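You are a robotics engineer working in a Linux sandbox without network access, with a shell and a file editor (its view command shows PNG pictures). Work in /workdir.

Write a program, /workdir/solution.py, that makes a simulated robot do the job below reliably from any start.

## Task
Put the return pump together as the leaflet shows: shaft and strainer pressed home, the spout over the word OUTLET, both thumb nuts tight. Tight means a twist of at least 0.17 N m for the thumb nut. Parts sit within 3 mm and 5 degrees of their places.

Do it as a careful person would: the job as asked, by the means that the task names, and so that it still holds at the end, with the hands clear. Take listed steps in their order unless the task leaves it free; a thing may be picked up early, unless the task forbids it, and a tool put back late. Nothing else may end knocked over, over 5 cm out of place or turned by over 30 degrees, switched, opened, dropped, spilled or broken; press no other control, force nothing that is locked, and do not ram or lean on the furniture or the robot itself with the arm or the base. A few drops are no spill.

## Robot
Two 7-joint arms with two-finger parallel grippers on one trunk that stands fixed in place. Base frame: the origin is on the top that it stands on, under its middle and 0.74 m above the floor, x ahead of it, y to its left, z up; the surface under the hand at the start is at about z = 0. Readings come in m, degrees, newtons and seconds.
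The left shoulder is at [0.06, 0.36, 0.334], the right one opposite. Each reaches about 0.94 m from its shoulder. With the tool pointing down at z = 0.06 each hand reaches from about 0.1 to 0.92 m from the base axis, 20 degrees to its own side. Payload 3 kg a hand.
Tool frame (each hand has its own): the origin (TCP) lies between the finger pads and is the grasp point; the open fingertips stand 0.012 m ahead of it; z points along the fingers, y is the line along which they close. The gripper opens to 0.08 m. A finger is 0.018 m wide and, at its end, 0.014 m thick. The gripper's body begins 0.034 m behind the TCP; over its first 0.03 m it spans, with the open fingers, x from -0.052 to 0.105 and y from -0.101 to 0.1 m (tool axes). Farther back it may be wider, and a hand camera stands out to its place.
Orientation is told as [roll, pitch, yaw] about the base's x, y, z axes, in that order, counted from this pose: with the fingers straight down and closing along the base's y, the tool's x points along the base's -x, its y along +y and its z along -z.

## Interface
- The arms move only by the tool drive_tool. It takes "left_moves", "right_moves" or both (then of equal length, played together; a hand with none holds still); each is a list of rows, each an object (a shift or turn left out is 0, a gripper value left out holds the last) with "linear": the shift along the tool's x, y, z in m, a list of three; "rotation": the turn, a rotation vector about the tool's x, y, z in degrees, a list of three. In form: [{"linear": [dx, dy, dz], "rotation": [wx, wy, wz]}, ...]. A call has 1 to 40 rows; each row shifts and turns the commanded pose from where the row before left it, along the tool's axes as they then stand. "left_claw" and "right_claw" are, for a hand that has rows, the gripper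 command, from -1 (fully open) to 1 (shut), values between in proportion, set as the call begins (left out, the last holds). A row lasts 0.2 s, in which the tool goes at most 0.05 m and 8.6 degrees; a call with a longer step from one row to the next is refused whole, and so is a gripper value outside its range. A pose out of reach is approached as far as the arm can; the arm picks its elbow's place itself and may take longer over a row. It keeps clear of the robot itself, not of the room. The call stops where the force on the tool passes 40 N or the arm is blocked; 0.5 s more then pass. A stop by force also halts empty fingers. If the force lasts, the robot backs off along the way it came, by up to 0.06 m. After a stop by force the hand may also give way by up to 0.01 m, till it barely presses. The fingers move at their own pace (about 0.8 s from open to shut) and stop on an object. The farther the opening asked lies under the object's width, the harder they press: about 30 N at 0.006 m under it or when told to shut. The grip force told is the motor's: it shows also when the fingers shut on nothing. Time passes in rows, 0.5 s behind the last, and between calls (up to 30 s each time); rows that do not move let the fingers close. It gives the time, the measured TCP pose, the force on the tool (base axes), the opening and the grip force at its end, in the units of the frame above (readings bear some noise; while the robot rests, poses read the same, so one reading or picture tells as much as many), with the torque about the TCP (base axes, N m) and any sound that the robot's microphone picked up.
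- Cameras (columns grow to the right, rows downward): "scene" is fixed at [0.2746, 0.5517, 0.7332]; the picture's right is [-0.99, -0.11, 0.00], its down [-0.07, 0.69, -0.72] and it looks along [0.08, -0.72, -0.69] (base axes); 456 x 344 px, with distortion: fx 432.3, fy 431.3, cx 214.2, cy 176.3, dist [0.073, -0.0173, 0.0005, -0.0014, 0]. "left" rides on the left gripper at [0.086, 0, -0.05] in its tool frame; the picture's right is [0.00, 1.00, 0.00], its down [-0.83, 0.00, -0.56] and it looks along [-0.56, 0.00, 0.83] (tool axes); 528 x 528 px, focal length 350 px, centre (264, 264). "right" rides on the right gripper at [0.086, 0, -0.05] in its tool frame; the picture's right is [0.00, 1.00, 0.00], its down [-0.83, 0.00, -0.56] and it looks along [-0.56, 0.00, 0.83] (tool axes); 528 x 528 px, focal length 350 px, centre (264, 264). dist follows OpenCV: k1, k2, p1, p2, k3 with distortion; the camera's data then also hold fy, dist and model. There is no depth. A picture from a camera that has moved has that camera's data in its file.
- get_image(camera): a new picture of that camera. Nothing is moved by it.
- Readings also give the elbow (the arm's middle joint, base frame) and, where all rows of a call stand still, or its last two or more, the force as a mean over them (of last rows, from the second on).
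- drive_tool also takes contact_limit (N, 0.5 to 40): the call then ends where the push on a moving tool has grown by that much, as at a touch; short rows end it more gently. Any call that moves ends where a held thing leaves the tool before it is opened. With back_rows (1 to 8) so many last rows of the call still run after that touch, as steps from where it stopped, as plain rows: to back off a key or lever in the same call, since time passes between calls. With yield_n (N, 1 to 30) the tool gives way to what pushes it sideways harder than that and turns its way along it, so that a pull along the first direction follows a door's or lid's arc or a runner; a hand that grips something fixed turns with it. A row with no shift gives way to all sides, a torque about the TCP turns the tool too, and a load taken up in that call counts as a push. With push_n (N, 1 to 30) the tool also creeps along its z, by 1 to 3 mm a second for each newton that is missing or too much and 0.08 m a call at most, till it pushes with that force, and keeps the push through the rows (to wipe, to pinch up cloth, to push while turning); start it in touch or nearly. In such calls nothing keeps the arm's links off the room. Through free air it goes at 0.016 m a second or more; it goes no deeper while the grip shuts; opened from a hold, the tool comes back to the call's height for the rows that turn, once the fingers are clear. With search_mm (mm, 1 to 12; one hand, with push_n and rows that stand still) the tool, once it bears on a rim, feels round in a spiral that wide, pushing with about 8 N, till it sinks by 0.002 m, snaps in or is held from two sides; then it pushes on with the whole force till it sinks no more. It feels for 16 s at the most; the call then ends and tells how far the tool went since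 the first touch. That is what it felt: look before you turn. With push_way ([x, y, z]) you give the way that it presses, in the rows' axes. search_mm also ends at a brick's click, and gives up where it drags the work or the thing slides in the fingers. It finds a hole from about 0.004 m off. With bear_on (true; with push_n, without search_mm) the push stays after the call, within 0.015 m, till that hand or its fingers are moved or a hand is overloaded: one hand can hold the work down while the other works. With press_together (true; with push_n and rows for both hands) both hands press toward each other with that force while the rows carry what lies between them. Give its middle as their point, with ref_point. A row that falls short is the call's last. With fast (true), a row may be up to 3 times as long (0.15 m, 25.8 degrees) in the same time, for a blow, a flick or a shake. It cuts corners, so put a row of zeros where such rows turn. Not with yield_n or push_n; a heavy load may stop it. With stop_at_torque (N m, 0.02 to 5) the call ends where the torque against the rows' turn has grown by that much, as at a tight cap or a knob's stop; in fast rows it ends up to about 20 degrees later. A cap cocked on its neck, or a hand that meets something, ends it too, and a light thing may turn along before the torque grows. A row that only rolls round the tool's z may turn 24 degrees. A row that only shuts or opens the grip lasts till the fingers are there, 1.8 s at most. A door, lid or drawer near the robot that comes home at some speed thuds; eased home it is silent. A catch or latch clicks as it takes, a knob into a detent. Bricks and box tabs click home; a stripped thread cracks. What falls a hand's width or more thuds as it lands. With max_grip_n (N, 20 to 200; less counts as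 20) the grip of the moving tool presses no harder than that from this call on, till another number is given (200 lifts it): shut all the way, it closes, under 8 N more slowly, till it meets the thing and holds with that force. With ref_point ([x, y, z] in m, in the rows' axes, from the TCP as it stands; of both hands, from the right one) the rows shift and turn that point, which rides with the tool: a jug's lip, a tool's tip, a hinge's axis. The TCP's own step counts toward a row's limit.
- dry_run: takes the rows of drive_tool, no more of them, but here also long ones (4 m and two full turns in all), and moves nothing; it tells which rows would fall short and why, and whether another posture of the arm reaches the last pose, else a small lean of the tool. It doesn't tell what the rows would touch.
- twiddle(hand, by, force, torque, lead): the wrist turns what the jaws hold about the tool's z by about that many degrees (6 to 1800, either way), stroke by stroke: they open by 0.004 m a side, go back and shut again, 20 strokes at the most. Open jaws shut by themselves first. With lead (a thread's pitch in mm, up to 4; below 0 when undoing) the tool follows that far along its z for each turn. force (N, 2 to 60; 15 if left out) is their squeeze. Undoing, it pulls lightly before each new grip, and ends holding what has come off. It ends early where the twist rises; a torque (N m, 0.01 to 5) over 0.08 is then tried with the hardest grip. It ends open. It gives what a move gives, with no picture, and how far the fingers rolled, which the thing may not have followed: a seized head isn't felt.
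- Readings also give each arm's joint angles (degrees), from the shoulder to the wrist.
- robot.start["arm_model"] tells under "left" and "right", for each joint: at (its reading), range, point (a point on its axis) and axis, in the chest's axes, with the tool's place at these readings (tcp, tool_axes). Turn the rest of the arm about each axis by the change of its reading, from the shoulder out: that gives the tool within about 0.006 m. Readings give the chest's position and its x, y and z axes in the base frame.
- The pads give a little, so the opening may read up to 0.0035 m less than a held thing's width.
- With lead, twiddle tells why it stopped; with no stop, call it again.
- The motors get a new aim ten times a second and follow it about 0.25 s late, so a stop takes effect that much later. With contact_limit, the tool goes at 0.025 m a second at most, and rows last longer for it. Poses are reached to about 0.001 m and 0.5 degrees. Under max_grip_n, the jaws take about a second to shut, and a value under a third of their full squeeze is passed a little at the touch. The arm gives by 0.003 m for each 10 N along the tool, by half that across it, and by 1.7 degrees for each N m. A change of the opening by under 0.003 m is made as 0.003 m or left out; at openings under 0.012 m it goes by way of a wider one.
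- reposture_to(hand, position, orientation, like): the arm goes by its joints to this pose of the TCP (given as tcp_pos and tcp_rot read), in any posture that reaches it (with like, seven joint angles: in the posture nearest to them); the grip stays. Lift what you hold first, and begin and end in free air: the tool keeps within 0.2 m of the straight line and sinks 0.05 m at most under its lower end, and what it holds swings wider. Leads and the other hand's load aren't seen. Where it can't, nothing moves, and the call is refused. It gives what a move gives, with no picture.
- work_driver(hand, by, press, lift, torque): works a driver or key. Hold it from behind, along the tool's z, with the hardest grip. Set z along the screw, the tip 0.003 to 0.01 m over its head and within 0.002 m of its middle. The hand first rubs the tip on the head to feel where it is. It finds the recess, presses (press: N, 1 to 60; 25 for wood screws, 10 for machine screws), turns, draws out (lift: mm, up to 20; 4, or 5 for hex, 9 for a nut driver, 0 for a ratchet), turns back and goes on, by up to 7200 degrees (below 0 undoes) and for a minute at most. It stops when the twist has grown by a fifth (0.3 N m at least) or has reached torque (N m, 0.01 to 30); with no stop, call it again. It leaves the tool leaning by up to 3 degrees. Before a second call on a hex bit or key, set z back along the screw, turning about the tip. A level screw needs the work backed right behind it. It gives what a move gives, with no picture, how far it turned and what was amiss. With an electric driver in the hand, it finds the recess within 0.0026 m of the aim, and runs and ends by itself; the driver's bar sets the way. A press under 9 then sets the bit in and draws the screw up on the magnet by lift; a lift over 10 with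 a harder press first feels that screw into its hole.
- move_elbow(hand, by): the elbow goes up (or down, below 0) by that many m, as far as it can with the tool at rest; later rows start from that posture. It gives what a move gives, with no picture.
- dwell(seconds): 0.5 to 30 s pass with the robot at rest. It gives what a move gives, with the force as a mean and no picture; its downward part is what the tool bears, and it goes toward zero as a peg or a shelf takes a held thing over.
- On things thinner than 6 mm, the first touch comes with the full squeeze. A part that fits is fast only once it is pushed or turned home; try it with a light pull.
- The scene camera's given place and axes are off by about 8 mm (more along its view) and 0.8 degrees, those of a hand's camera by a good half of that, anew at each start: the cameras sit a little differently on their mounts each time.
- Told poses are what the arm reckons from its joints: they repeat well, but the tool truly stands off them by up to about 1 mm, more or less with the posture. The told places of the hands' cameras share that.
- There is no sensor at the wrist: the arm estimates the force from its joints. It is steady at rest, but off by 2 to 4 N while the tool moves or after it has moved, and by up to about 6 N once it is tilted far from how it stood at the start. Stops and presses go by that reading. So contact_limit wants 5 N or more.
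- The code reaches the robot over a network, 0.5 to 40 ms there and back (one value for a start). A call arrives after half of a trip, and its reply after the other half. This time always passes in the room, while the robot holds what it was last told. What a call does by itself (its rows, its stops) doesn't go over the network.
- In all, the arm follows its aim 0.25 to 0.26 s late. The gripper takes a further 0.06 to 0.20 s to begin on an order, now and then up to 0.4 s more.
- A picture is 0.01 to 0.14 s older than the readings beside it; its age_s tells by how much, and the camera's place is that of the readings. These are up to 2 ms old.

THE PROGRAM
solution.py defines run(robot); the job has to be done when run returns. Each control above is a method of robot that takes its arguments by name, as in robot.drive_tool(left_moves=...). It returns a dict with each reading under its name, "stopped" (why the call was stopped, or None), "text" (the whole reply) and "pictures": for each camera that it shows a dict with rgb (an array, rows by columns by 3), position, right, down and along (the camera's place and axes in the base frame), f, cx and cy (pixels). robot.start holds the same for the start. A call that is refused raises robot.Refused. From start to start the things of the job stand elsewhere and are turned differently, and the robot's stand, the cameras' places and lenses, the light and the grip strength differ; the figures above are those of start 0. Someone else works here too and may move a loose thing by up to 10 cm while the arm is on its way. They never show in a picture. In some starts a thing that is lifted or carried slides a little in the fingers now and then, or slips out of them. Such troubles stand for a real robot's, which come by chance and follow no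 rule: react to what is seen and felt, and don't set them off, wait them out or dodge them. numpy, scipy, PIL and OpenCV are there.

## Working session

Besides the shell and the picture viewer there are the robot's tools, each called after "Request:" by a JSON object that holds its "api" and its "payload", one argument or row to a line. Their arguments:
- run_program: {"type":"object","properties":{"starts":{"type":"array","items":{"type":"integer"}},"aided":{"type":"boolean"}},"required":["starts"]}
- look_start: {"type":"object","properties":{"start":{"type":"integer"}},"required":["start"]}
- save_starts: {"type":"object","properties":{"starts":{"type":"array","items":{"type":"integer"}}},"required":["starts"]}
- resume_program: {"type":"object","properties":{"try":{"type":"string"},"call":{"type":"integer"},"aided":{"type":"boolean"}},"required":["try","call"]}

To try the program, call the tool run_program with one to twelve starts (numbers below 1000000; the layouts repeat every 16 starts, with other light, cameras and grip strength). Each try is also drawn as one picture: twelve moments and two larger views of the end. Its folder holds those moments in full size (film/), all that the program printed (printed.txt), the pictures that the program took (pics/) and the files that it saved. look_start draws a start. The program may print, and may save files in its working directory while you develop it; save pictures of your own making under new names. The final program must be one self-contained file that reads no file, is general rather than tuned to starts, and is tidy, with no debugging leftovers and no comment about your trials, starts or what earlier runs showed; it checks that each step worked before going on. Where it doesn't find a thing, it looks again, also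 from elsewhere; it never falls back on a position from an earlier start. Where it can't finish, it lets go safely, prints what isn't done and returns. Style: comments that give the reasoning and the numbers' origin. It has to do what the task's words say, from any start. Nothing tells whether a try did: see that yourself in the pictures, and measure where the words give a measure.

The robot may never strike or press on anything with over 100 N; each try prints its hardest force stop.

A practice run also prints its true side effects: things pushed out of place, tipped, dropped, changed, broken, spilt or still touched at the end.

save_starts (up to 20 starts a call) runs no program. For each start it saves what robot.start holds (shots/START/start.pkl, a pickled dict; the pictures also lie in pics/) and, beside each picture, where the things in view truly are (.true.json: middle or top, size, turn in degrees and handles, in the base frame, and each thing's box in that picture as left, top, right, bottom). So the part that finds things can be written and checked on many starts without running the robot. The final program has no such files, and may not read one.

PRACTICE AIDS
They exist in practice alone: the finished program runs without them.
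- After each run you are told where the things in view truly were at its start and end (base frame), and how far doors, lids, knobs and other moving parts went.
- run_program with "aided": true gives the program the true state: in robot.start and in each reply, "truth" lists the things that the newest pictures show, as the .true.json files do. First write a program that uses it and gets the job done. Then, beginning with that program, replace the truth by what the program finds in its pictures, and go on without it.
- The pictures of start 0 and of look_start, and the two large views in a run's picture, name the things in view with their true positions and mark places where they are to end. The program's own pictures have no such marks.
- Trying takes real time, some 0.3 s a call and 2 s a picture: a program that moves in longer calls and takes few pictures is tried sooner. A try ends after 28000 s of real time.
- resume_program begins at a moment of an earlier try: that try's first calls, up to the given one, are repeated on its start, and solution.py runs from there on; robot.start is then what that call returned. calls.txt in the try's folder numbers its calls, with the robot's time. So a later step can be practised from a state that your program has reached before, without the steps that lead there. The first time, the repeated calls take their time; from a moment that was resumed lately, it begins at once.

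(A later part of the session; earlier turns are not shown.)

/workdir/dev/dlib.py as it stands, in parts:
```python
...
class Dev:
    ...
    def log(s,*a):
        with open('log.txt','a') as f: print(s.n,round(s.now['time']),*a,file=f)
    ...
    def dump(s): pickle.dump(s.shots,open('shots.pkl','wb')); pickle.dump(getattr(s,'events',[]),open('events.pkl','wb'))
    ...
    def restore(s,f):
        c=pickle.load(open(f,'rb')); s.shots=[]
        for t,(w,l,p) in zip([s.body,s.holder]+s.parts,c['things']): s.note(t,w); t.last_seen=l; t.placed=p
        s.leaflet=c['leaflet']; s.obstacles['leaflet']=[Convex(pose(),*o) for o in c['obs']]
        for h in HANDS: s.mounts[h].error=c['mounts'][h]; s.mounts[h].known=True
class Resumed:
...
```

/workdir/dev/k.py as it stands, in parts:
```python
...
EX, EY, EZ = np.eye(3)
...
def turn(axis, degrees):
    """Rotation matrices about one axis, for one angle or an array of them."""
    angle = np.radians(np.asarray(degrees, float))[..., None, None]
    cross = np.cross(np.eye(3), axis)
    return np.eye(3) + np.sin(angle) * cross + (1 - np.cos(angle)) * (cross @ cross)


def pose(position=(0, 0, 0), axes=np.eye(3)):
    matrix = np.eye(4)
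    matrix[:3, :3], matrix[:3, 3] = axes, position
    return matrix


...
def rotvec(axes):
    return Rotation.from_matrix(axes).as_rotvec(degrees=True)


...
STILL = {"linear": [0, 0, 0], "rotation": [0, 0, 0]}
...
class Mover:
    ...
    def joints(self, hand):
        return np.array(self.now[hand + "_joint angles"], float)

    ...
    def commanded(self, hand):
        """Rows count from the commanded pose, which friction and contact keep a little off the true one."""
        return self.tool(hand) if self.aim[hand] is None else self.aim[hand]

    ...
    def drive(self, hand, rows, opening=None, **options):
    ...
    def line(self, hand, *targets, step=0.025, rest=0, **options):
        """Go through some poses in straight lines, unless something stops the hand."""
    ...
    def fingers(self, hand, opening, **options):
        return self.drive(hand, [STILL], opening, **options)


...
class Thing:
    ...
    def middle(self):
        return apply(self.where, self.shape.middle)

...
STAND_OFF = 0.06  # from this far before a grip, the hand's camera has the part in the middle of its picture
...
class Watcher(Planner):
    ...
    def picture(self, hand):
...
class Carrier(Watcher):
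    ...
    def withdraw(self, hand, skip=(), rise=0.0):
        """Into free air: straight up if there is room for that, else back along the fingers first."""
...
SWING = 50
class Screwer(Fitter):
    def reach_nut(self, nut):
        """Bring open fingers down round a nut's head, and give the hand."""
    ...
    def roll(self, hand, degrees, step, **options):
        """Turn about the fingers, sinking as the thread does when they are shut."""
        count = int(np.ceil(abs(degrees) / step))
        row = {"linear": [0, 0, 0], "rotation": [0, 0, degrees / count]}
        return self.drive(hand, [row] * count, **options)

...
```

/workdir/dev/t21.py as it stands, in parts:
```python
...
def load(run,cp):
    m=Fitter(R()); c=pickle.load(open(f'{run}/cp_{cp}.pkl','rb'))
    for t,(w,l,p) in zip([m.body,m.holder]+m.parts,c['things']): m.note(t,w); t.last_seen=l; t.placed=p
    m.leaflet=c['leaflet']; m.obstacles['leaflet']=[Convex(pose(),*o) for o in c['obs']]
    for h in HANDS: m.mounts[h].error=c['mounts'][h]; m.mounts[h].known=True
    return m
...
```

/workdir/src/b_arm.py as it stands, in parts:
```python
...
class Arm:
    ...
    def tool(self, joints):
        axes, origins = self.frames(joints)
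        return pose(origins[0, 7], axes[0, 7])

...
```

```bash
cd /workdir; cat src/j_fit.py src/k_screw.py; cat dev/dlib.py dev/x5.py dev/d.sh dev/build.sh dev/lg.sh dev/ed.py
```

```text
# ------------------------------------------------------------------ fitting a part to the pump
FIRM = 32.0  # N; push fits take up to 25 N, and the robot stops at 40 N
SIDEWAYS_GIVE = 0.15 * MM  # per N, as the arm itself gives across the tool


class Fitter(Carrier):
    def __init__(self, robot):
        super().__init__(robot)
        self.pump = None  # the body's pose, as the working hand's camera has it

    def over_seat(self, part, plan, level):
        """The tool pose that has the held part on its seat's axis, with its lower end at a level."""
        spin = self.body.where[:3, :3].T @ plan.target[:3, :3]
        return self.pump @ part.seat(level) @ pose(axes=spin) @ plan.held

    def level(self, plan):
        return (inverse(self.pump) @ self.tool(plan.hand) @ inverse(plan.held))[2, 3]

    def seen_in_hand(self, part, plan, views):
        """Between flat pads a part can only slide along them and swing about their closing line."""
        tool = self.tool(plan.hand)
        shape = part.shape.among(self.assembly(), plan.held @ inverse(tool) @ self.pump, by_tone=False)
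        slides = grid((-0.012, -0.012), (0.012, 0.012), MM).reshape(-1, 3)[:, [0, 2, 1]] @ tool[:3, :3].T
        swing_step = np.degrees(1.5 * MM / length(part.shape.corners - plan.held[:3, 3]).max())
        swings = np.arange(-round(22 / swing_step), round(22 / swing_step) + 1) * swing_step
        guesses = [tool @ pose(axes=turn(EY, swing)) @ inverse(plan.held) for swing in swings]
        small = [view.coarse(max(1, int(0.9 * MM / view.pixel_size(tool[:3, 3])))) for view in views]
        masks = [view.free(within=length(view.eye[:3, 3] - tool[:3, 3]) + 0.02) for view in small]
        scores = np.array([match(shape, guess, small, masks, slides)[0] for guess in guesses])
        # It most likely lies as it was taken, so a change has to show clearly.
        swing, slide = np.unravel_index((scores - 6 * length(slides) - np.abs(swings[:, None]) / 300).argmax(), scores.shape)
        spread = [1.5 * MM, 0.5 * MM, 1.5 * MM, 0.7, 2, 0.7]
        kept, moved = [rated_fit(shape, guess, views, spread, axes=tool[:3, :3])
                       for guess in (tool @ inverse(plan.held), shifted(guesses[swing], slides[slide]))]
        return moved if moved[1] > kept[1] + 0.06 else kept

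    def side_view(self, part, plan):
        """A hand's own camera sees a swing about its closing line end on; the other one can see it from the side."""
        where, across = self.tool(plan.hand) @ inverse(plan.held), heading(self.tool(plan.hand)[:3, 1])
        azimuths = [across + side + skew for side in (0, 180) for skew in (-50, -35, -15, 15, 35, 50)]
        for distance in (0.22, 0.28, 0.35):
            directions = [way for way in itertools.product(azimuths, (15, 30)) if self.in_sight(where[:3, 3], *way)]
            view = self.look(where[:3, 3], distance, directions, [other(plan.hand)])
            if view:
                self.make_way(plan.hand, where[:3, 3])
                body = self.seen_body([view], [apply(where, part.shape.corners)])
                view.told = self.pump @ inverse(body) @ view.told
                return [view]
        return []

    def take_aim(self, part, plan, from_aside):
        """Part and pump are seen in the same pictures, so that the errors of arm and camera drop out."""
        hand = plan.hand
        views = [self.picture(hand)]
        if not self.holds(part, plan):
            raise Trouble("it has left the fingers")
        self.pump = self.seen_body(views, [apply(self.tool(hand) @ inverse(plan.held), part.shape.corners)])
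        where, score = self.seen_in_hand(part, plan, views)
        if from_aside or score < PLAIN or part is self.shaft:
            views += self.side_view(part, plan)
            where, score = self.seen_in_hand(part, plan, views)
        # In one picture alone, a shaft that has swung looks just like one that has slid.
        if score > 0.4 and (part is not self.shaft or len(views) > 1):
            plan.held = inverse(where) @ self.tool(hand)
        if self.hand_room(self.over_seat(part, plan, part.released), self.gap(hand) + 0.006, [part.name]) < -MM:
            plan.troubles += 2
            raise Trouble("it has slid too far in the fingers")

    def feel_down(self, part, plan, level, drift=0.0):
        """Lower a part towards a level, until it touches something."""
        self.line(plan.hand, shifted(self.over_seat(part, plan, level), -drift), step=1.5 * MM, contact_limit=TOUCH, rest=3)

    def enter(self, part, plan, search):
        """Lower a part until it is plainly in; gives the force reading in free air, or None if it stands on a rim."""
        hand = plan.hand
        self.line(hand, self.over_seat(part, plan, self.level(plan)), step=3 * MM, contact_limit=TOUCH)
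        self.feel_down(part, plan, part.meets + 4 * MM)
        if self.level(plan) > part.meets + 6 * MM:
            return None
        free = self.force(hand)
        # Friction in its joints keeps the arm up to 1 mm beside the commanded way; that is steered against.
        drift = (self.tool(hand) - self.commanded(hand))[:3, 3] * (1, 1, 0)
        self.line(hand, shifted(self.commanded(hand), -drift))
        self.feel_down(part, plan, part.entered - 2 * MM * (part is not self.ring), drift)
        if part is self.ring:
            return free if self.level(plan) < part.entered + 3 * MM else None
        # The impeller rubs on the shaft from the start.
        self.push(plan, free, part.entered, lambda _: 26 if part is self.impeller else TOUCH)
        if search and self.level(plan) > part.entered:
            self.drive(hand, [STILL], push_n=8, push_way=(-self.tool(hand)[2, :3]).tolist(), search_mm=4)
        return free if self.level(plan) < part.entered else None

    def push(self, plan, free, level, limit):
        """Push down in short strides, giving way sideways, to a level, a snap or a force that depends on the friction."""
        hand, snaps, friction = plan.hand, self.sounds.count("snap"), 0.0
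        for _ in range(60):
            force, left = self.force(hand) - free, self.level(plan) - level
            if left > 6 * MM:
                friction = force[2]
            if left < 0 or force[2] > min(FIRM, limit(friction)):
                return
            if self.sounds.count("snap") > snaps and limit(friction) >= FIRM:
                return
            sideways = force * (1, 1, 0)
            give = unit(sideways) * np.clip(length(sideways) - 2, 0, 6) * SIDEWAYS_GIVE
            # The arm gives by 1 mm for every 4 to 5 N, so a stride that meets a stop adds that much force.
            stride = np.clip(min(left - 8 * MM, (38 - force[2]) / 5 * MM), MM, 5 * MM)
            self.line(hand, shifted(self.commanded(hand), give - EZ * stride), step=MM, rest=3)

    def press(self, part, plan, free):
        """Bring a part that has entered right home: until it snaps in, or the force rises over its friction."""
        heard = len(self.sounds)
        if part.snaps:
            self.push(plan, free, part.seated - 6 * MM, lambda _: FIRM)
            return "snap" in self.sounds[heard:]
        self.push(plan, free, part.released - 2 * MM, lambda friction: friction + 5)
        return self.level(plan) < part.released + 2 * MM

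    def mount(self, part, plan):
        hand, hover = plan.hand, max(part.meets, COLLAR_TOP * MM) + 12 * MM
        self.carry(part, plan)
        self.pump = self.body.where
        self.line(hand, self.over_seat(part, plan, hover), step=4 * MM, contact_limit=TOUCH)
        for attempt in range(3):
            self.take_aim(part, plan, from_aside=attempt > 0)
            free = self.enter(part, plan, search=attempt == 2)
            if free is not None and (part is self.ring or self.press(part, plan, free)):
                return self.let_go(part, plan)
            self.glide(hand, shifted(self.tool(hand), EZ * max(0, hover - self.level(plan))), step=3 * MM)
        self.setbacks.append((hand, plan.target @ plan.held))
        raise Trouble("it does not go onto its seat")

    def confirm(self, part, hand, level):
        """See that a part sits at a level on its seat; in doubt, from two more sides."""
        guess = part.seat(level)
        views = [self.picture(hand)]
        for azimuths in (range(0, 180, 30), range(180, 360, 30), None):
            where, score = self.seen_on_pump(part, views, guess, [1.5 * MM, 1.5 * MM, 2 * MM, 2, 2, 2 * (not part.is_round)])
            shift = length(apply(where, part.shape.middle) - apply(guess, part.shape.middle))
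            if score > 0.5 and shift < 2.5 * MM and angle_between(where[:3, 2], EZ) < 5:
                part.placed = True
                return self.note(part, self.body.where @ guess)
            if azimuths:
                view = self.look(apply(self.body.where @ guess, part.shape.corners[-1] * EZ), 0.17,
                                 itertools.product(azimuths, (40, 55)))
                views += [view] if view else []
        self.note(part, None)
        raise Trouble("it does not show on its seat")

    def next_step(self, part):
        """Do whatever brings a part nearer to its seat from where it is now."""
        level = part.released if part in self.nuts else part.seated
        if self.carried and self.carried.is_relay:
            self.set_down(part, self.carried)
        elif self.carried:
            hand = self.carried.hand
            self.mount(part, self.carried)
            self.confirm(part, hand, level)
        elif part.where is None:
            self.find(part)
        elif self.is_started(part):
            self.confirm(part, self.push_home(part), level)
        else:
            plan = self.reach(part)
            if plan:
                self.take(part, plan)

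    def push_home(self, part):
        """Press on top of a part that stands on its seat, with the fingertips; gives the hand."""
        top = part.shape.corners[:, 2].max()
        plans = [Plan(0, hand, grip(top + TIPS[0, 2], 0, spin)) for hand in HANDS for spin in range(0, 360, 45)]
        ways = [[shifted(part.where @ plan.held, EZ * STAND_OFF), self.body.where @ part.seat(part.seated) @ plan.held]
                for plan in plans]
        plan, way = min(zip(plans, ways), key=lambda pair: self.best_posture(pair[0].hand, pair[1])[0])
        hand, plan.target = plan.hand, part.where
        self.go(hand, way)
        if part.snaps or part is self.impeller:
            # On the impeller the fingers leave room for the shaft between them.
            self.glide(hand, way[0], opening=0.0 if part.snaps else 0.012)
            self.pump, level = self.seen_body([self.picture(hand)]), self.level(plan) - STAND_OFF
            self.feel_down(part, plan, level + 5 * MM)
            free = self.force(hand)
            self.feel_down(part, plan, part.seated)
            home = self.press(part, plan, free) or self.level(plan) < part.seated + MM
            self.glide(hand, way[0], step=0.01)
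            if not home:
                raise Trouble("it does not go home")
        self.fingers(hand, OPEN)
        return hand

    def fit_part(self, part):
        troubles, shaken = 0, False
        for _ in range(40):
            try:
                if shaken:
                    self.recover(part)
                shaken = False
                self.next_step(part)
            except Trouble as trouble:
                print(f"{part.name}: {trouble}")
                troubles, shaken = troubles + 1, True
            if part.placed or troubles > 10:
                break
        if not part.placed:
            raise Trouble(f"the {part.name} could not be fitted")


# ------------------------------------------------------------------ the thumb nuts
PITCH = 1.0 * MM  # from how far a nut sinks with each turn
# The fingers close across the line of the studs; rolled further than this they would meet the cover's intake.
SWING = 50


class Screwer(Fitter):
    def reach_nut(self, nut):
        """Bring open fingers down round a nut's head, and give the hand."""
        options = []
        for hand, spin in itertools.product(HANDS, (0, 180)):
            held = grip(32 * MM, 0, spin)
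            rolls = [nut.where @ held @ pose(axes=turn(EZ, roll)) for roll in (-SWING, 0, SWING, 0)]
            way = [shifted(rolls[-1], EZ * STAND_OFF)] + rolls
            options.append((self.best_posture(hand, way)[0], hand, held, way))
        _, hand, held, way = min(options, key=lambda option: option[0])
        self.go(hand, way)
        self.glide(hand, way[0], opening=0.036)
        seat = inverse(self.body.where) @ nut.where
        tool = self.seen_body([self.picture(hand)]) @ seat @ held
        self.line(hand, shifted(tool, EZ * STAND_OFF), tool, step=4 * MM, contact_limit=TOUCH + 3)
        if apart(self.tool(hand), tool)[0] > 3 * MM:
            raise Trouble(f"the fingers met something beside the {nut.name}")
        self.line(hand, tool)
        return hand

    def roll(self, hand, degrees, step, **options):
        """Turn about the fingers, sinking as the thread does when they are shut."""
        count = int(np.ceil(abs(degrees) / step))
        row = {"linear": [0, 0, 0], "rotation": [0, 0, degrees / count]}
        return self.drive(hand, [row] * count, **options)

    def run_down(self, nut, level):
        """Spin a nut down its stud, stroke by stroke, until its lower end is at a level."""
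        hand = self.reach_nut(nut)
        middle, start = self.commanded(hand), nut.where[2, 3]
        strokes = int(round((start - level) / PITCH * 360 / (2 * SWING)))
        for k in range(strokes):
            self.line(hand, shifted(middle, -EZ * (start - level) * k / strokes) @ pose(axes=turn(EZ, -SWING)))
            self.fingers(hand, 0)
            self.roll(hand, 2 * SWING, 20)
            self.fingers(hand, 0.034)
        self.line(hand, shifted(middle, -EZ * (start - level)))
        self.withdraw(hand, [nut.name], rise=STAND_OFF)
        self.confirm(nut, hand, level)


# ---- dev wrappers
import pickle,time,os,traceback
np.set_printoptions(suppress=True,linewidth=190,precision=4)
def mmv(v): return (np.asarray(v)*1000).round(1)
class Dev:
    n=0; true=(); tag=''
    def log(s,*a):
        with open('log.txt','a') as f: print(s.n,round(s.now['time']),*a,file=f)
    def call(s,control,**a):
        try: r=super().call(control,**a)
        except Trouble as e: s.log('REFUSED',control,str(e)[:150]); raise
        s.n+=1
        if 'truth' in r and control=='get_image': s.true=r['truth']
        if control=='drive_tool':
            h='left' if 'left_moves' in a else 'right'
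            if r['stopped'] or 'heard' in r or 'push_n' in a or s.tag: s.log('   ',s.tag,h,mmv(s.tool(h)[:3,3]),'F',s.now.get(h+'_mean force') if h+'_mean force' in r else ('inst',s.now[h+'_force']),'T',s.now[h+'_torque'][2],'gap',s.gap(h),(r['stopped'] or '')[:90],r.get('heard',''),r['text'][-300:].replace('\n','|') if 'push_n' in a else '')
        elif control=='reposture_to' and r['stopped']: s.log('   repost',r['stopped'])
        return r
    def picture(s,hand):
        v=super().picture(hand); s.shots=getattr(s,'shots',[])
        s.shots.append((hand,s.now['pictures'][hand],{k:x for k,x in s.now.items() if k not in('pictures','arm_model','text')},s.n)); return v
    def dump(s): pickle.dump(s.shots,open('shots.pkl','wb')); pickle.dump(getattr(s,'events',[]),open('events.pkl','wb'))
    def event(s,*a): s.events=getattr(s,'events',[])+[(s.n,len(s.shots))+copy.deepcopy(a)]
    def vs(s,part,where):
        c=apply(where,part.shape.middle)
        T=[t for t in s.true if part.name.split()[-1] in t['name']]
        if not T: return f'est {mmv(c)} no truth'
        t=min(T,key=lambda t:length(c-t['centre']))
        return f"est {mmv(c)} tilt {angle_between(where[:3,2],EZ):.1f} | true-est {mmv(t['centre']-c)} tilt {t['tilt']} z {t['foot_top_z']}"
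    def choose(s,part,seat):
        p=super().choose(part,seat); s.log('PLAN',part.name,mmv(part.middle),p and (round(p.cost,1),p.hand,'tilt',round(angle_between(p.held[:3,2],-EZ)),'camera up' if (p.target@p.held)[2,0]>0 else 'camera down','w',round(p.width*1000),'relay' if p.is_relay else '',mmv(p.target[:3,3]))); return p
    def refit(s,part,where,views):
        w,sc=super().refit(part,where,views); s.log('  refit',part.name,round(sc,2),s.vs(part,w),'shot',len(s.shots)-1); s.event('refit',part.name,where,w); return w,sc
    def spot(s,part,views,lo,hi):
        r=super().spot(part,views,lo,hi); s.log('  spot',part.name,r and s.vs(part,part.where)); return r
    def seen_in_hand(s,part,plan,views):
        w,sc=super().seen_in_hand(part,plan,views); prior=s.tool(plan.hand)@inverse(plan.held); R=s.tool(plan.hand)[:3,:3]
        s.log('  inhand',len(views),round(sc,2),s.vs(part,w),'moved(tool)',mmv((w-prior)[:3,3]@R),(rotvec(w[:3,:3]@prior[:3,:3].T)@R).round(1),'pump',mmv((s.pump-s.body.where)[:3,3]),'shot',len(s.shots)-1)
        s.event('inhand',part.name,prior,w,len(views),s.pump); return w,sc
    def take(s,part,plan):
        try: return super().take(part,plan)
        finally: s.log('  TAKE gap',s.gap(plan.hand))
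    def fingers(s,hand,opening,**o):
        r=super().fingers(hand,opening,**o)
        if opening==0 and not s.tag: s.log('  shut',hand,s.gap(hand),mmv(s.tool(hand)[:3,3]))
        return r
    def run_down(s,*a):
        s.tag='run'
        try: return super().run_down(*a)
        finally: s.tag=''
    def seen_on_pump(s,part,views,guess,spread):
        w,sc=super().seen_on_pump(part,views,guess,spread); s.log('  onpump',part.name,len(views),round(sc,2),mmv((w-guess)[:3,3]),s.vs(part,s.body.where@w),'shot',len(s.shots)-1); s.event('onpump',part.name,guess,w); return w,sc
    def enter(s,part,plan,search):
        s.tag='enter'
        try: r=super().enter(part,plan,search)
        finally: s.tag=''
        s.log('  ENTER',r is not None,'level',mmv(s.level(plan)),'off',mmv((s.tool(plan.hand)-s.over_seat(part,plan,s.level(plan)))[:2,3])); return r
    def press(s,part,plan,free):
        s.tag='press'
        try: r=super().press(part,plan,free)
        finally: s.tag=''
        s.log('  PRESS',r,'level',mmv(s.level(plan))); return r
    def next_step(s,part):
        try: return super().next_step(part)
        except Trouble as e: s.log('TROUBLE',part.name,e,[f.name for f in traceback.extract_tb(e.__traceback__)][2:]); raise
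    def recover(s,part):
        try: return super().recover(part)
        except Trouble as e: s.log('TROUBLE(rec)',part.name,e,[f.name for f in traceback.extract_tb(e.__traceback__)][2:]); raise
    def checkpoint(s,name):
        s.log('CHECKPOINT',name,'cpu',round(time.process_time()))
        pickle.dump(dict(things=[(t.where,t.last_seen,getattr(t,'placed',0)) for t in [s.body,s.holder]+s.parts],leaflet=s.leaflet,obs=[(p.normals,p.offsets,p.top) for p in s.obstacles['leaflet']],mounts={h:s.mounts[h].error for h in HANDS}),open(f'cp_{name}.pkl','wb')); s.dump()
    def restore(s,f):
        c=pickle.load(open(f,'rb')); s.shots=[]
        for t,(w,l,p) in zip([s.body,s.holder]+s.parts,c['things']): s.note(t,w); t.last_seen=l; t.placed=p
        s.leaflet=c['leaflet']; s.obstacles['leaflet']=[Convex(pose(),*o) for o in c['obs']]
        for h in HANDS: s.mounts[h].error=c['mounts'][h]; s.mounts[h].known=True
class Resumed:
    def __init__(s,robot): s.r=robot; s.start={**pickle.load(open('/workdir/shots/0/start.pkl','rb')),**robot.start}
    def __getattr__(s,k): return getattr(s.r,k)
class D(Dev,Screwer): pass
def run(robot):
    m=D(robot)
    try:
        m.look_round(); m.checkpoint('look')
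        for k,p in enumerate(m.parts):
            m.fit_part(p); m.checkpoint(str(k))
            if p in m.nuts: m.run_down(p,0.0935); m.checkpoint(f'{k}d')
        print('done')
    except Exception as e: m.log(traceback.format_exc()); print('FAILED',repr(e))
    finally: m.dump()
cd /workdir; cat src/[a-y]_*.py > dev/k.py; cat dev/k.py dev/dlib.py dev/$1.py > solution.py; python -c "import solution"
cd /workdir; cat src/[a-y]_*.py > dev/k.py; cat src/*.py > solution.py
# compact log: lg.sh RUN [from-regex] [n]
grep -v -E "    (run|press|enter) |^ +(File|[~^]|self\.|m\.|return|raise|for )" runs/$1/log.txt | sed -e 's/np.float64//; s/array//; s/  */ /g; s/first thumb nut/nut1/; s/second thumb nut/nut2/; s/ tilt/ t/g; s/true-est/err/' | awk -v p="${2:-CHECKPOINT look}" '$0~p{f=1} f' | head -${3:-200} | cut -c1-${4:-170}
def sub(f,a,b):
    f='/workdir/src/'+f; s=open(f).read(); assert s.count(a)==1,(f,a,s.count(a)); open(f,'w').write(s.replace(a,b))
def cut(f,a,z,b):
    "replace from a up to (not including) z"
    f='/workdir/src/'+f; s=open(f).read(); assert s.count(a)==1,(f,a,s.count(a)); i=s.index(a); j=s.index(z,i+1) if z else len(s); open(f,'w').write(s[:i]+b+s[j:])
```

```bash
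cd /workdir; ls runs | tail -20; ls runs/038_start1 runs/038_start1/film | head -60; grep CHECKPOINT runs/038_start1/log.txt; grep -n -E " 91[0-9]\.| 90[0-9]\." runs/038_start1/calls.txt | head -30; sh dev/lg.sh 038_start1 "CHECKPOINT 3" 60 170
```

```text
035_start0
035_start1
035_start2
035_start3
035_start4
035_start5
035_start6
035_start7
036_start2
037_start1
037_start3
037_start5
037_start7
038_start1
038_start13
038_start3
038_start5
038_start7
038_start9
039_start0
runs/038_start1:
calls.txt
cp_0.pkl
cp_1.pkl
cp_2.pkl
cp_3.pkl
cp_4.pkl
cp_4d.pkl
cp_5.pkl
cp_5d.pkl
cp_6.pkl
cp_look.pkl
events.pkl
film
film.png
log.txt
pics
printed.txt
shots.pkl
solution.py

runs/038_start1/film:
00_0s.png
01_36s.png
02_67s.png
03_105s.png
04_180s.png
05_262s.png
06_323s.png
07_444s.png
08_615s.png
09_799s.png
10_887s.png
11_998s.png
88 122 CHECKPOINT look cpu 36
137 227 CHECKPOINT 0 cpu 40
214 349 CHECKPOINT 1 cpu 46
250 402 CHECKPOINT 2 cpu 53
309 482 CHECKPOINT 3 cpu 56
350 541 CHECKPOINT 4 cpu 58
434 683 CHECKPOINT 4d cpu 59
504 778 CHECKPOINT 5 cpu 65
588 913 CHECKPOINT 5d cpu 66
655 998 CHECKPOINT 6 cpu 71
578:578 900.1 s drive_tool
579:579 901.6 s drive_tool
580:580 902.5 s drive_tool
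581:581 905.8 s drive_tool
582:582 906.9 s drive_tool
583:583 908.4 s drive_tool
584:584 909.4 s drive_tool
585:585 911.3 s drive_tool
586:586 911.3 s dry_run
587:587 913.2 s drive_tool
588:588 913.2 s get_image
589:589 917.4 s reposture_to
590:590 918.9 s reposture_to
309 482 CHECKPOINT 3 cpu 56
309 482 PLAN nut1 [ 398.9 -494.5 12.8] ((3.9), 'right', 'tilt', 60, 'camera down', 'w', 25, '', ([290.1, 25.6, 98.6]))
317 499 refit nut1 0.91 est [ 398.7 -494.3 12.8] t 91.7 | err [-0.7 0.3 0.2] t 90 z [0.0, 0.025] shot 40
320 500 refit nut1 0.88 est [ 398.8 -494.2 12.9] t 91.2 | err [-0.8 0.2 0.1] t 90 z [0.0, 0.025] shot 41
322 506 shut right 0.0239 [ 390.7 -486.1 15.5]
325 510 TAKE gap 0.0239
340 530 inhand 1 0.7 est [291.2 25.5 132.5] t 0.7 | err [-1.2 0.5 0.5] t 1 z [0.114, 0.151] moved(tool) [-1.3 0.7 -0.2] [-0.1 -0.5 0.1] pump [ 0.2 -0. 0.3] shot 42
344 536 ENTER True level 99.3 off [0.4 0.3]
345 537 PRESS True level 99.3
350 541 onpump nut1 1 0.72 [ 0.3 -0. -0.4] est [290.2 25. 116.4] t 1.2 | err [-0.2 1. 0.6] t 0 z [0.099, 0.135] shot 43
350 541 CHECKPOINT 4 cpu 58
434 683 onpump nut1 1 0.81 [-0.7 -0.2 0.3] est [289.8 26.4 111.6] t 0.3 | err [ 0.2 -0.4 0.4] t 0 z [0.094, 0.13] shot 45
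434 683 CHECKPOINT 4d cpu 59
434 683 PLAN nut2 [ 248.6 -340.6 12.8] ((1.7), 'left', 'tilt', 105, 'camera down', 'w', 25, 'relay', ([ 337. , -347. , 12.8]))
444 708 refit nut2 0.88 est [ 247.9 -341. 12.8] t 89.3 | err [ 0.1 -0. 0.2] t 90 z [0.0, 0.025] shot 46
447 710 refit nut2 0.78 est [ 247.9 -340.6 12.5] t 90.0 | err [ 0.1 -0.4 0.5] t 90 z [0.0, 0.025] shot 47
449 716 shut left 0.0239 [ 239.6 -349.3 14.6]
452 719 TAKE gap 0.0239
469 738 refit nut2 0.31 est [ 327.9 -333.9 12.8] t 89.5 | err [ 1.1 -1.1 -1.8] t 77 z [-0.008, 0.029] shot 48
469 738 spot nut2 est [ 329.2 -335.4 11.5] t 75.9 | err [-0.2 0.4 -0.5] t 77 z [-0.008, 0.029]
469 738 PLAN nut2 [ 329.2 -335.4 11.5] ((1.8), 'left', 'tilt', 45, 'camera down', 'w', 25, '', ([290.2, -66.4, 98.6]))
474 744 refit nut2 0.94 est [ 329.1 -335.6 11.5] t 76.6 | err [-0.1 0.6 -0.5] t 77 z [-0.008, 0.029] shot 49
477 745 refit nut2 0.8 est [ 329. -335.5 11.4] t 76.9 | err [ 0. 0.5 -0.4] t 77 z [-0.008, 0.029] shot 50
479 751 shut left 0.0232 [ 321.4 -326.9 15.8]
482 755 TAKE gap 0.0232
492 765 inhand 1 0.79 est [290.4 -66.6 130.9] t 0.4 | err [-0.4 0.6 0.1] t 1 z [0.113, 0.15] moved(tool) [0.1 0. 0.6] [-0. -0.5 0. ] pump [0.1 0. 0.1] shot 51
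497 772 ENTER True level 99.3 off [-0. -0.2]
499 774 PRESS True level 99.3
504 778 onpump nut2 1 0.79 [0.5 0.2 0.9] est [290.3 -66.5 117.7] t 1.2 | err [-0.3 0.5 -0.7] t 0 z [0.099, 0.135] shot 52
504 778 CHECKPOINT 5 cpu 65
588 913 onpump nut2 1 0.77 [-0.1 0.1 0.4] est [290.4 -66.5 111.7] t 0.8 | err [-0.4 0.5 0.3] t 0 z [0.094, 0.13] shot 54
588 913 CHECKPOINT 5d cpu 66
588 913 PLAN strainer [ 225.5 -225.5 17.6] ((2.1), 'left', 'tilt', 105, 'camera up', 'w', 36, 'relay', ([ 208.3, -240. , 17.8]))
592 920 refit strainer 0.9 est [ 224.4 -224.7 17.5] t 90.1 | err [-0.4 -0.3 0.5] t 90 z [0.0, 0.036] shot 55
595 921 refit strainer 0.86 est [ 224.3 -224.6 17.3] t 90.2 | err [-0.3 -0.4 0.7] t 90 z [0.0, 0.036] shot 56
597 928 shut left 0.0347 [ 214.6 -221. 17.2]
600 931 TAKE gap 0.0347
617 950 refit strainer 0.78 est [ 229.6 -238.1 17.6] t 89.7 | err [0.4 0.1 0.4] t 90 z [-0.002, 0.038] shot 57
617 950 PLAN strainer [ 229.6 -238.1 17.6] ((2.7), 'left', 'tilt', 60, 'camera down', 'w', 36, '', ([290.1, -20.4, 111.1]))
622 957 refit strainer 0.96 est [ 229.6 -238.1 17.6] t 89.2 | err [0.4 0.1 0.4] t 90 z [-0.002, 0.038] shot 58
625 958 refit strainer 0.91 est [ 229.7 -238. 17.5] t 89.0 | err [0.3 0. 0.5] t 90 z [-0.002, 0.038] shot 59
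627 964 shut left 0.035 [ 239.8 -237.9 17.7]
630 968 TAKE gap 0.035
643 980 inhand 1 0.76 est [289.6 -21. 162.6] t 1.2 | err [1.4 0. 0.4] t 1 z [0.14, 0.185] moved(tool) [0.2 0.1 0.4] [ 0.2 0.8 -0.4] pump [-0. -0.2 0.5] shot 60
647 987 ENTER True level 123.2 off [-0.1 0. ]
650 994 PRESS True level 115.8
655 998 onpump strainer 1 0.73 [-0.4 0.9 1.5] est [291. -19.9 134.4] t 0.2 | err [ 0. -0.1 3.6] t 0 z [0.116, 0.16] shot 61
655 998 CHECKPOINT 6 cpu 71
```

View /workdir/start0/pics/000_scene.png

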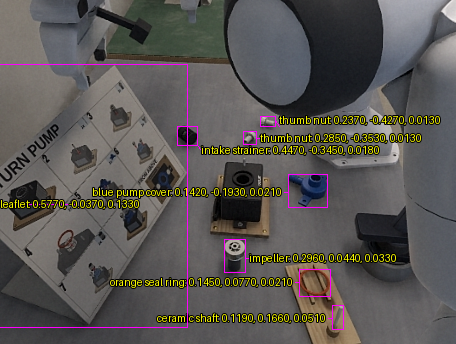

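```bash
cd /workdir; cat > dev/x7.py <<'E'
def run(robot):
    m=D(Resumed(robot)); m.restore('/workdir/runs/038_start1/cp_5d.pkl')
    try:
        for rnd in range(2):
          for nut in m.nuts:
            hand=m.reach_nut(nut); middle=m.commanded(hand)
            m.log('NUT',nut.name,hand,m.joints(hand))
            stop=False
            for k in range(3):
                m.line(hand,middle@pose(axes=turn(EZ,-SWING)),rest=3)
                m.log('  open T',m.now[hand+'_torque'],[ (k,v) for k,v in m.now.items() if 'mean' in k])
                m.fingers(hand,0)
                m.drive(hand,[STILL]*3); m.log('  shut T',m.now[hand+'_torque'],m.now[hand+'_grasp_force'])
                r=m.roll(hand,100,5,stop_at_torque=0.15)
                a=rotvec(middle[:3,:3].T@m.tool(hand)[:3,:3])[2]
                m.log('  roll',round(a,1),m.now[hand+'_torque'],m.now[hand+'_force'],r['stopped'],r['text'][-200:].replace('\n','|') if r['stopped'] else '')
                for j in range(3):
                    m.drive(hand,[STILL]*3); m.log('     rest',m.now[hand+'_torque'])
                m.fingers(hand,0.034)
                if r['stopped']: break
            m.line(hand,middle)
            m.withdraw(hand,[nut.name],rise=STAND_OFF)
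            m.picture(hand); m.log([ (t['name'],t['centre'],t['tilt'],t.get('yaw'),t.get('turn')) for t in m.true if 'nut' in t['name'] or 'cover' in t['name']])
    except Exception as e: m.log(traceback.format_exc()); print('FAILED',repr(e))
    finally: m.dump()
E
sh dev/d.sh x7
```

```text
(no output)
```

Request:
{"api": "resume_program", "payload": {
  "try": "038_start1",
  "call": 588,
  "aided": true
}}

```text
start 1: the program crashed; ended at 913 s after 0 calls; force stops 0; side effects: none; picture: runs/040_start1/film.png
truly, at the start (base frame, m): impeller middle [0.459, 0.158, 0.033], turned 159.0 degrees; orange seal ring middle [0.12, 0.164, 0.021], turned -106.0 degrees; blue pump cover middle [0.392, -0.161, 0.021], turned 116.0 degrees; ceramic shaft middle [0.146, 0.254, 0.051], turned -106.0 degrees; thumb nut middle [0.248, -0.341, 0.013], turned 43.0 degrees; thumb nut middle [0.398, -0.494, 0.013], turned -46.0 degrees; intake strainer middle [0.224, -0.225, 0.018], turned 157.0 degrees; leaflet middle [0.578, -0.157, 0.133], turned -91.0 degrees
truly, at the end (base frame, m): impeller middle [0.29, -0.02, 0.075], turned 126.0 degrees; blue pump cover middle [0.274, -0.021, 0.109], turned -90.0 degrees; ceramic shaft middle [0.29, -0.02, 0.071], turned -92.0 degrees; thumb nut middle [0.29, -0.066, 0.112], turned -51.0 degrees; thumb nut middle [0.29, 0.026, 0.112], turned 89.0 degrees; intake strainer middle [0.224, -0.225, 0.018], turned 157.0 degrees; leaflet middle [0.578, -0.157, 0.133], turned -91.0 degrees; pump parts holder middle [0.13, 0.198, 0.014], turned -106.0 degrees
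Traceback (most recent call last):
  File "solution.py", line 1982, in run
    m=D(Resumed(robot)); m.restore('/workdir/runs/038_start1/cp_5d.pkl')
      ^
NameError: name 'D' is not defined
```

```bash
cd /workdir; head -2 dev/x5.py; grep -q "^class D(" dev/dlib.py || echo "class D(Dev,Screwer): pass" >> dev/dlib.py; sh dev/d.sh x7
```

```text
class D(Dev,Screwer): pass
def run(robot):
```

Request:
{"api": "resume_program", "payload": {
  "try": "038_start1",
  "call": 588,
  "aided": true
}}

```text
start 1: the program ran to its end; ended at 1055 s after 92 calls; force stops 0; side effects: none; picture: runs/041_start1/film.png
truly, at the start (base frame, m): impeller middle [0.459, 0.158, 0.033], turned 159.0 degrees; orange seal ring middle [0.12, 0.164, 0.021], turned -106.0 degrees; blue pump cover middle [0.392, -0.161, 0.021], turned 116.0 degrees; ceramic shaft middle [0.146, 0.254, 0.051], turned -106.0 degrees; thumb nut middle [0.248, -0.341, 0.013], turned 43.0 degrees; thumb nut middle [0.398, -0.494, 0.013], turned -46.0 degrees; intake strainer middle [0.224, -0.225, 0.018], turned 157.0 degrees; leaflet middle [0.578, -0.157, 0.133], turned -91.0 degrees
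truly, at the end (base frame, m): impeller middle [0.29, -0.02, 0.075], turned 126.0 degrees; blue pump cover middle [0.274, -0.02, 0.109], turned -90.0 degrees; ceramic shaft middle [0.29, -0.02, 0.071], turned -92.0 degrees; thumb nut middle [0.29, -0.066, 0.112], turned 98.0 degrees; thumb nut middle [0.29, 0.026, 0.111], turned 66.0 degrees; intake strainer middle [0.224, -0.225, 0.018], turned 157.0 degrees; leaflet middle [0.578, -0.157, 0.133], turned -91.0 degrees; pump parts holder middle [0.13, 0.198, 0.014], turned -106.0 degrees
```

```bash
cd /workdir; cut -c1-330 runs/041_start1/log.txt; python - <<'E'
import pickle
s=pickle.load(open('/workdir/runs/041_start1/shots.pkl','rb'))
for t in s[-1][2]['truth']: print(t)
E
```

```text
5 921 NUT first thumb nut left [ 88.8   0.6 -33.2 155.2   0.7  24.4 -35. ]
6 923   open T [-0.08, 0.13, 0.13] [('left_mean force', [-0.31, 0.21, 0.67]), ('right_mean force', [-0.17, 0.9, 0.03])]
7 924   shut left 0.0236 [290.5  25.5 125.2]
8 926   shut T [-0.09, 0.13, 0.12] 30.9
9 931   roll 50.2 [-0.02, 0.11, 0.09] [-3.2, 0.8, 1.5] None 
10 932      rest [-0.04, 0.12, 0.08]
11 933      rest [-0.04, 0.11, 0.07]
12 934      rest [-0.03, 0.09, 0.07]
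14 939   open T [0.15, 0.19, 0.12] [('left_mean force', [-0.22, -0.97, -0.94]), ('right_mean force', [-0.25, 0.96, 0.09])]
15 940   shut left 0.0239 [290.2  25.4 125.1]
16 941   shut T [0.16, 0.15, 0.13] 30.5
17 946   roll 50.1 [-0.02, -0.27, 0.11] [-6.2, 0.5, 1.0] None 
18 947      rest [-0.01, -0.28, 0.1]
19 948      rest [-0.01, -0.28, 0.13]
20 949      rest [-0.02, -0.26, 0.13]
22 954   open T [0.12, -0.05, 0.11] [('left_mean force', [-1.42, -1.25, 0.46]), ('right_mean force', [-0.34, 0.94, 0.04])]
23 955   shut left 0.0236 [290.2  25.6 125.5]
24 956   shut T [0.16, -0.18, 0.13] 31.1
25 960   roll 50.0 [0.15, 0.11, 0.07] [0.0, -1.9, -0.2] None 
26 962      rest [0.13, 0.08, 0.08]
27 963      rest [0.01, 0.05, 0.12]
28 964      rest [0.02, 0.05, 0.11]
33 968 [('blue pump cover', [0.274, -0.021, 0.109], 0, -90.0, None), ('thumb nut', [0.29, -0.066, 0.112], 0, -51.0, None), ('thumb nut', [0.29, 0.026, 0.111], 0, 148.0, None)]
38 976 NUT second thumb nut left [ 66.1  10.7  -4.3 140.6   1.7  28.8 -29.7]
39 978   open T [0.01, -0.11, 0.13] [('left_mean force', [-1.16, -0.28, -0.13]), ('right_mean force', [-0.2, 0.48, 0.0])]
40 979   shut left 0.0236 [290.2 -66.2 125.2]
41 980   shut T [0.03, -0.09, 0.14] 31.0
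42 985   roll 50.4 [0.02, -0.15, 0.19] [-4.2, 0.9, 0.3] None 
43 986      rest [0.14, -0.12, 0.19]
44 988      rest [0.18, -0.09, 0.2]
45 989      rest [0.17, -0.09, 0.2]
47 993   open T [-0.01, -0.2, 0.05] [('left_mean force', [-2.19, -0.69, -0.24]), ('right_mean force', [-0.12, 0.43, -0.05])]
48 994   shut left 0.0236 [290.1 -66.1 125. ]
49 996   shut T [0.02, -0.27, 0.04] 31.4
50 998      left [289.9 -66.3 124.9] F ('inst', [-1.5, 0.8, -1.6]) T 0.21 gap 0.0236 stopped in row 7 (left hand): the torque grew by the amount asked; the commanded pose is n  
50 998   roll -17.1 [-0.1, 0.06, 0.21] [-1.5, 0.8, -1.6] stopped in row 7 (left hand): the torque grew by the amount asked; the commanded pose is now the measured one  [-0.0001, 0.0001, 0.3339]|chest axes: [[1.0, 0.0, 0.0], [0.0, 1.0, 0.0], [0.0, 0.0, 1.0]]|stopped in row 7 (left hand): the torque grew by the amount asked; the c
51 999      rest [-0.12, 0.07, 0.21]
52 1000      rest [-0.12, 0.09, 0.21]
53 1001      rest [-0.12, 0.05, 0.2]
58 1005 [('blue pump cover', [0.274, -0.021, 0.109], 0, -90.0, None), ('thumb nut', [0.29, -0.066, 0.112], 0, 175.0, None), ('thumb nut', [0.29, 0.026, 0.111], 0, 148.0, None)]
63 1013 NUT first thumb nut left [ 88.9   0.6 -33.3 155.3   1.2  24.2 -35.6]
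64 1015   open T [0.12, -0.23, 0.08] [('left_mean force', [-2.43, -0.91, 0.57]), ('right_mean force', [-0.35, 0.59, -0.31])]
65 1016   shut left 0.0236 [290.4  25.5 125.5]
66 1018   shut T [0.11, -0.26, 0.08] 31.2
67 1023      left [289.4  25.7 125.3] F ('inst', [-1.3, 0.7, 1.5]) T 0.11 gap 0.0236 stopped in row 19 (left hand): the torque grew by the amount asked; the commanded pose is   
67 1023   roll 38.0 [-0.04, -0.02, 0.11] [-1.3, 0.7, 1.5] stopped in row 19 (left hand): the torque grew by the amount asked; the commanded pose is now the measured one [-0.0001, 0.0001, 0.3339]|chest axes: [[1.0, 0.0, 0.0], [0.0, 1.0, 0.0], [0.0, 0.0, 1.0]]|stopped in row 19 (left hand): the torque grew by the amount asked; the
68 1024      rest [-0.04, 0.03, 0.13]
69 1025      rest [-0.02, 0.02, 0.14]
70 1026      rest [-0.04, -0.01, 0.14]
75 1030 [('blue pump cover', [0.274, -0.02, 0.109], 0, -90.0, None), ('thumb nut', [0.29, -0.066, 0.112], 0, 175.0, None), ('thumb nut', [0.29, 0.026, 0.111], 0, 65.0, None)]
80 1038 NUT second thumb nut left [ 79.3  11.3 -16.8 140.4   7.   29.1 -33.2]
81 1040   open T [0.02, -0.23, 0.09] [('left_mean force', [-2.1, -1.23, 0.79]), ('right_mean force', [-0.33, 0.52, -0.4])]
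82 1042   shut left 0.0239 [290.6 -66.5 124.8]
83 1043   shut T [0.02, -0.19, 0.08] 31.3
84 1048      left [289.5 -66.5 124.5] F ('inst', [-2.7, -0.5, 1.0]) T 0.14 gap 0.0239 stopped in row 16 (left hand): the torque grew by the amount asked; the commanded pose is   
84 1048   roll 26.8 [0.06, -0.09, 0.14] [-2.7, -0.5, 1.0] stopped in row 16 (left hand): the torque grew by the amount asked; the commanded pose is now the measured one [-0.0001, 0.0001, 0.3339]|chest axes: [[1.0, 0.0, 0.0], [0.0, 1.0, 0.0], [0.0, 0.0, 1.0]]|stopped in row 16 (left hand): the torque grew by the amount asked; the
85 1049      rest [0.06, -0.1, 0.13]
86 1050      rest [0.09, -0.09, 0.14]
87 1051      rest [0.08, -0.11, 0.13]
92 1055 [('blue pump cover', [0.274, -0.02, 0.109], 0, -90.0, None), ('thumb nut', [0.29, -0.066, 0.112], 0, 98.0, None), ('thumb nut', [0.29, 0.026, 0.111], 0, 66.0, None)]
{'name': 'impeller', 'centre': [0.29, -0.02, 0.075], 'size': [0.038, 0.036, 0.066], 'yaw': 126.0, 'tilt': 0, 'foot_top_z': [0.042, 0.108]}
{'name': 'blue pump cover', 'centre': [0.274, -0.02, 0.109], 'size': [0.114, 0.09, 0.042], 'yaw': -90.0, 'tilt': 0, 'foot_top_z': [0.088, 0.13]}
{'name': 'ceramic shaft', 'centre': [0.29, -0.02, 0.071], 'size': [0.006, 0.006, 0.082], 'yaw': -92.0, 'tilt': 0, 'foot_top_z': [0.03, 0.112]}
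{'name': 'thumb nut', 'centre': [0.29, -0.066, 0.112], 'size': [0.025, 0.025, 0.036], 'yaw': 98.0, 'tilt': 0, 'foot_top_z': [0.093, 0.13]}
{'name': 'thumb nut', 'centre': [0.29, 0.026, 0.111], 'size': [0.025, 0.025, 0.036], 'yaw': 66.0, 'tilt': 0, 'foot_top_z': [0.093, 0.129]}
{'name': 'intake strainer', 'centre': [0.224, -0.225, 0.018], 'size': [0.036, 0.036, 0.044], 'yaw': 157.0, 'tilt': 90, 'foot_top_z': [0.0, 0.036]}
{'name': 'leaflet', 'centre': [0.578, -0.157, 0.133], 'size': [0.42, 0.193, 0.265], 'yaw': -91.0, 'tilt': 0, 'foot_top_z': [0.0, 0.265]}
{'name': 'pump parts holder', 'centre': [0.13, 0.198, 0.014], 'size': [0.17, 0.08, 0.028], 'yaw': -106.0, 'tilt': 0, 'foot_top_z': [0.0, 0.028]}
```

```bash
cd /workdir; tail -2 runs/041_start1/calls.txt; cat > dev/x7.py <<'E'
def run(robot):
    m=D(Resumed(robot)); m.restore('/workdir/runs/038_start1/cp_5d.pkl')
    def tz(hand): return -m.now[hand+'_torque'][2]
    def truth(hand):
        m.picture(hand); m.log([ (t['centre'][2],t['foot_top_z'],t['tilt'],t.get('yaw')) for t in m.true if 'nut' in t['name'] or 'cover' in t['name']])
    try:
        for rnd in range(3):
          for nut in m.nuts:
            hand=m.reach_nut(nut); middle=m.commanded(hand)
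            m.log('NUT',nut.name,hand,m.joints(hand))
            for k in range(3 if rnd==0 else 2):
                m.line(hand,middle@pose(axes=turn(EZ,-SWING)),rest=3)
                m.fingers(hand,0)
                if rnd==0: m.roll(hand,100,20)
                else:
                    out=[]
                    for j in range(10):
                        m.drive(hand,[{"linear":[0,0,0],"rotation":[0,0,5]}]*2+[STILL])
                        out.append(m.now[hand+'_torque'][2])
                    m.log('   T',out,'angle',rotvec(middle[:3,:3].T@m.tool(hand)[:3,:3])[2].round(1),m.now[hand+'_force'])
                m.fingers(hand,0.034)
                if rnd: truth(hand)
            m.line(hand,middle)
            m.withdraw(hand,[nut.name],rise=STAND_OFF)
            truth(hand)
    except Exception as e: m.log(traceback.format_exc()); print('FAILED',repr(e))
    finally: m.dump()
E
sh dev/d.sh x7
```

```text
679 1054.9 s drive_tool
680 1054.9 s get_image
```

Request:
{"api": "resume_program", "payload": {
  "try": "038_start1",
  "call": 588,
  "aided": true
}}

```text
start 1: the program ran to its end; ended at 1157 s after 190 calls; force stops 0; side effects: none; picture: runs/042_start1/film.png
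truly, at the start (base frame, m): impeller middle [0.459, 0.158, 0.033], turned 159.0 degrees; orange seal ring middle [0.12, 0.164, 0.021], turned -106.0 degrees; blue pump cover middle [0.392, -0.161, 0.021], turned 116.0 degrees; ceramic shaft middle [0.146, 0.254, 0.051], turned -106.0 degrees; thumb nut middle [0.248, -0.341, 0.013], turned 43.0 degrees; thumb nut middle [0.398, -0.494, 0.013], turned -46.0 degrees; intake strainer middle [0.224, -0.225, 0.018], turned 157.0 degrees; leaflet middle [0.578, -0.157, 0.133], turned -91.0 degrees
truly, at the end (base frame, m): impeller middle [0.29, -0.02, 0.075], turned 126.0 degrees; blue pump cover middle [0.274, -0.021, 0.109], turned -90.0 degrees; ceramic shaft middle [0.29, -0.02, 0.071], turned -92.0 degrees; thumb nut middle [0.29, -0.066, 0.111], turned -47.0 degrees; thumb nut middle [0.29, 0.026, 0.111], turned 65.0 degrees; intake strainer middle [0.224, -0.225, 0.018], turned 157.0 degrees; leaflet middle [0.578, -0.157, 0.133], turned -91.0 degrees; pump parts holder middle [0.13, 0.198, 0.014], turned -106.0 degrees
```

```bash
cd /workdir; cut -c1-230 runs/042_start1/log.txt
```

```text
5 921 NUT first thumb nut left [ 89.7   0.6 -34.  155.4   1.2  24.  -35.5]
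7 924   shut left 0.0236 [290.1  25.8 125.1]
11 933   shut left 0.0239 [290.1  25.8 124.9]
15 942   shut left 0.0236 [290.1  25.8 125.4]
21 948 [(0.109, [0.088, 0.13], 0, -90.0), (0.112, [0.094, 0.13], 0, -51.0), (0.111, [0.093, 0.13], 0, 150.0)]
26 956 NUT second thumb nut left [ 66.5  10.7  -4.6 140.6   1.7  28.8 -29.6]
28 959   shut left 0.0236 [290.4 -66.4 124.9]
32 966   shut left 0.0236 [290.6 -66.7 124.7]
36 973   shut left 0.0239 [290.2 -66.4 124.5]
42 980 [(0.109, [0.088, 0.13], 0, -90.0), (0.111, [0.093, 0.13], 0, 8.0), (0.111, [0.093, 0.13], 0, 150.0)]
47 987 NUT first thumb nut left [ 88.4   0.8 -32.7 155.2   0.8  24.2 -34.9]
49 991   shut left 0.0236 [290.3  25.5 124.7]
59 1002    T [0.05, 0.06, 0.07, 0.16, 0.21, 0.28, 0.53, 0.44, 0.43, 0.5] angle 49.6 [-2.4, -2.2, -0.4]
61 1003 [(0.109, [0.088, 0.13], 0, -90.0), (0.111, [0.093, 0.13], 0, 8.0), (0.111, [0.093, 0.129], 0, 71.0)]
63 1008   shut left 0.0236 [290.   25.5 125. ]
73 1019    T [0.28, 0.13, 0.51, 0.13, -0.13, 0.4, 0.28, 0.22, 0.37, 0.33] angle 49.6 [-0.7, 0.2, 1.1]
75 1020 [(0.109, [0.088, 0.13], 0, -90.0), (0.111, [0.093, 0.13], 0, 8.0), (0.111, [0.093, 0.129], 0, 68.0)]
79 1024 [(0.109, [0.088, 0.13], 0, -90.0), (0.111, [0.093, 0.13], 0, 8.0), (0.111, [0.093, 0.129], 0, 68.0)]
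84 1031 NUT second thumb nut left [ 76.   11.1 -13.7 140.5   5.3  28.9 -32.1]
86 1035   shut left 0.0236 [290.6 -66.4 124.9]
96 1046    T [0.2, 0.33, 0.27, 0.44, 0.33, 0.37, 0.16, 0.32, 0.2, 0.05] angle 50.0 [-5.8, 2.8, 2.4]
98 1047 [(0.109, [0.088, 0.13], 0, -90.0), (0.111, [0.093, 0.13], 0, -41.0)]
100 1052   shut left 0.0239 [290.4 -66.3 124.4]
110 1063    T [0.07, 0.47, 0.19, 0.13, 0.3, 0.28, 0.22, 0.34, 0.35, 0.14] angle 50.0 [-1.6, 0.4, 1.5]
112 1064 [(0.109, [0.088, 0.13], 0, -90.0), (0.111, [0.093, 0.13], 0, -43.0)]
116 1068 [(0.109, [0.088, 0.13], 0, -90.0), (0.111, [0.093, 0.13], 0, -43.0), (0.111, [0.093, 0.129], 0, 68.0)]
121 1075 NUT first thumb nut left [ 89.    0.8 -33.3 155.3   1.5  24.  -35.6]
123 1079   shut left 0.0236 [289.8  25.7 124.7]
133 1090    T [0.11, 0.17, 0.35, 0.39, 0.27, 0.33, 0.31, 0.18, 0.33, 0.29] angle 49.4 [-2.8, 1.8, 2.3]
135 1091 [(0.109, [0.088, 0.13], 0, -90.0), (0.111, [0.093, 0.13], 0, -43.0), (0.111, [0.093, 0.129], 0, 66.0)]
137 1096   shut left 0.0236 [290.   25.9 124.9]
147 1108    T [0.23, 0.2, 0.2, 0.19, -0.04, 0.17, 0.25, 0.23, 0.2, 0.23] angle 49.6 [1.6, -3.4, -3.2]
149 1109 [(0.109, [0.088, 0.13], 0, -90.0), (0.111, [0.093, 0.13], 0, -43.0), (0.111, [0.093, 0.129], 0, 65.0)]
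153 1113 [(0.109, [0.088, 0.13], 0, -90.0), (0.111, [0.093, 0.13], 0, -43.0), (0.111, [0.093, 0.129], 0, 65.0)]
158 1121 NUT second thumb nut left [ 76.3  11.1 -14.  140.5   5.6  28.8 -32.3]
160 1124   shut left 0.0239 [290.2 -66.3 124.9]
170 1135    T [0.15, 0.24, 0.29, 0.15, 0.22, 0.34, 0.09, 0.25, 0.32, 0.16] angle 49.9 [-6.3, 1.3, 3.5]
172 1136 [(0.109, [0.088, 0.13], 0, -90.0), (0.111, [0.093, 0.13], 0, -45.0)]
174 1141   shut left 0.0239 [290.4 -66.6 124.8]
184 1152    T [0.18, 0.23, 0.41, 0.07, 0.19, 0.36, 0.07, 0.25, 0.3, 0.01] angle 49.8 [-0.6, -1.1, -0.5]
186 1153 [(0.109, [0.088, 0.13], 0, -90.0), (0.111, [0.093, 0.13], 0, -47.0)]
190 1157 [(0.109, [0.088, 0.13], 0, -90.0), (0.111, [0.093, 0.13], 0, -47.0), (0.111, [0.093, 0.129], 0, 65.0)]
```

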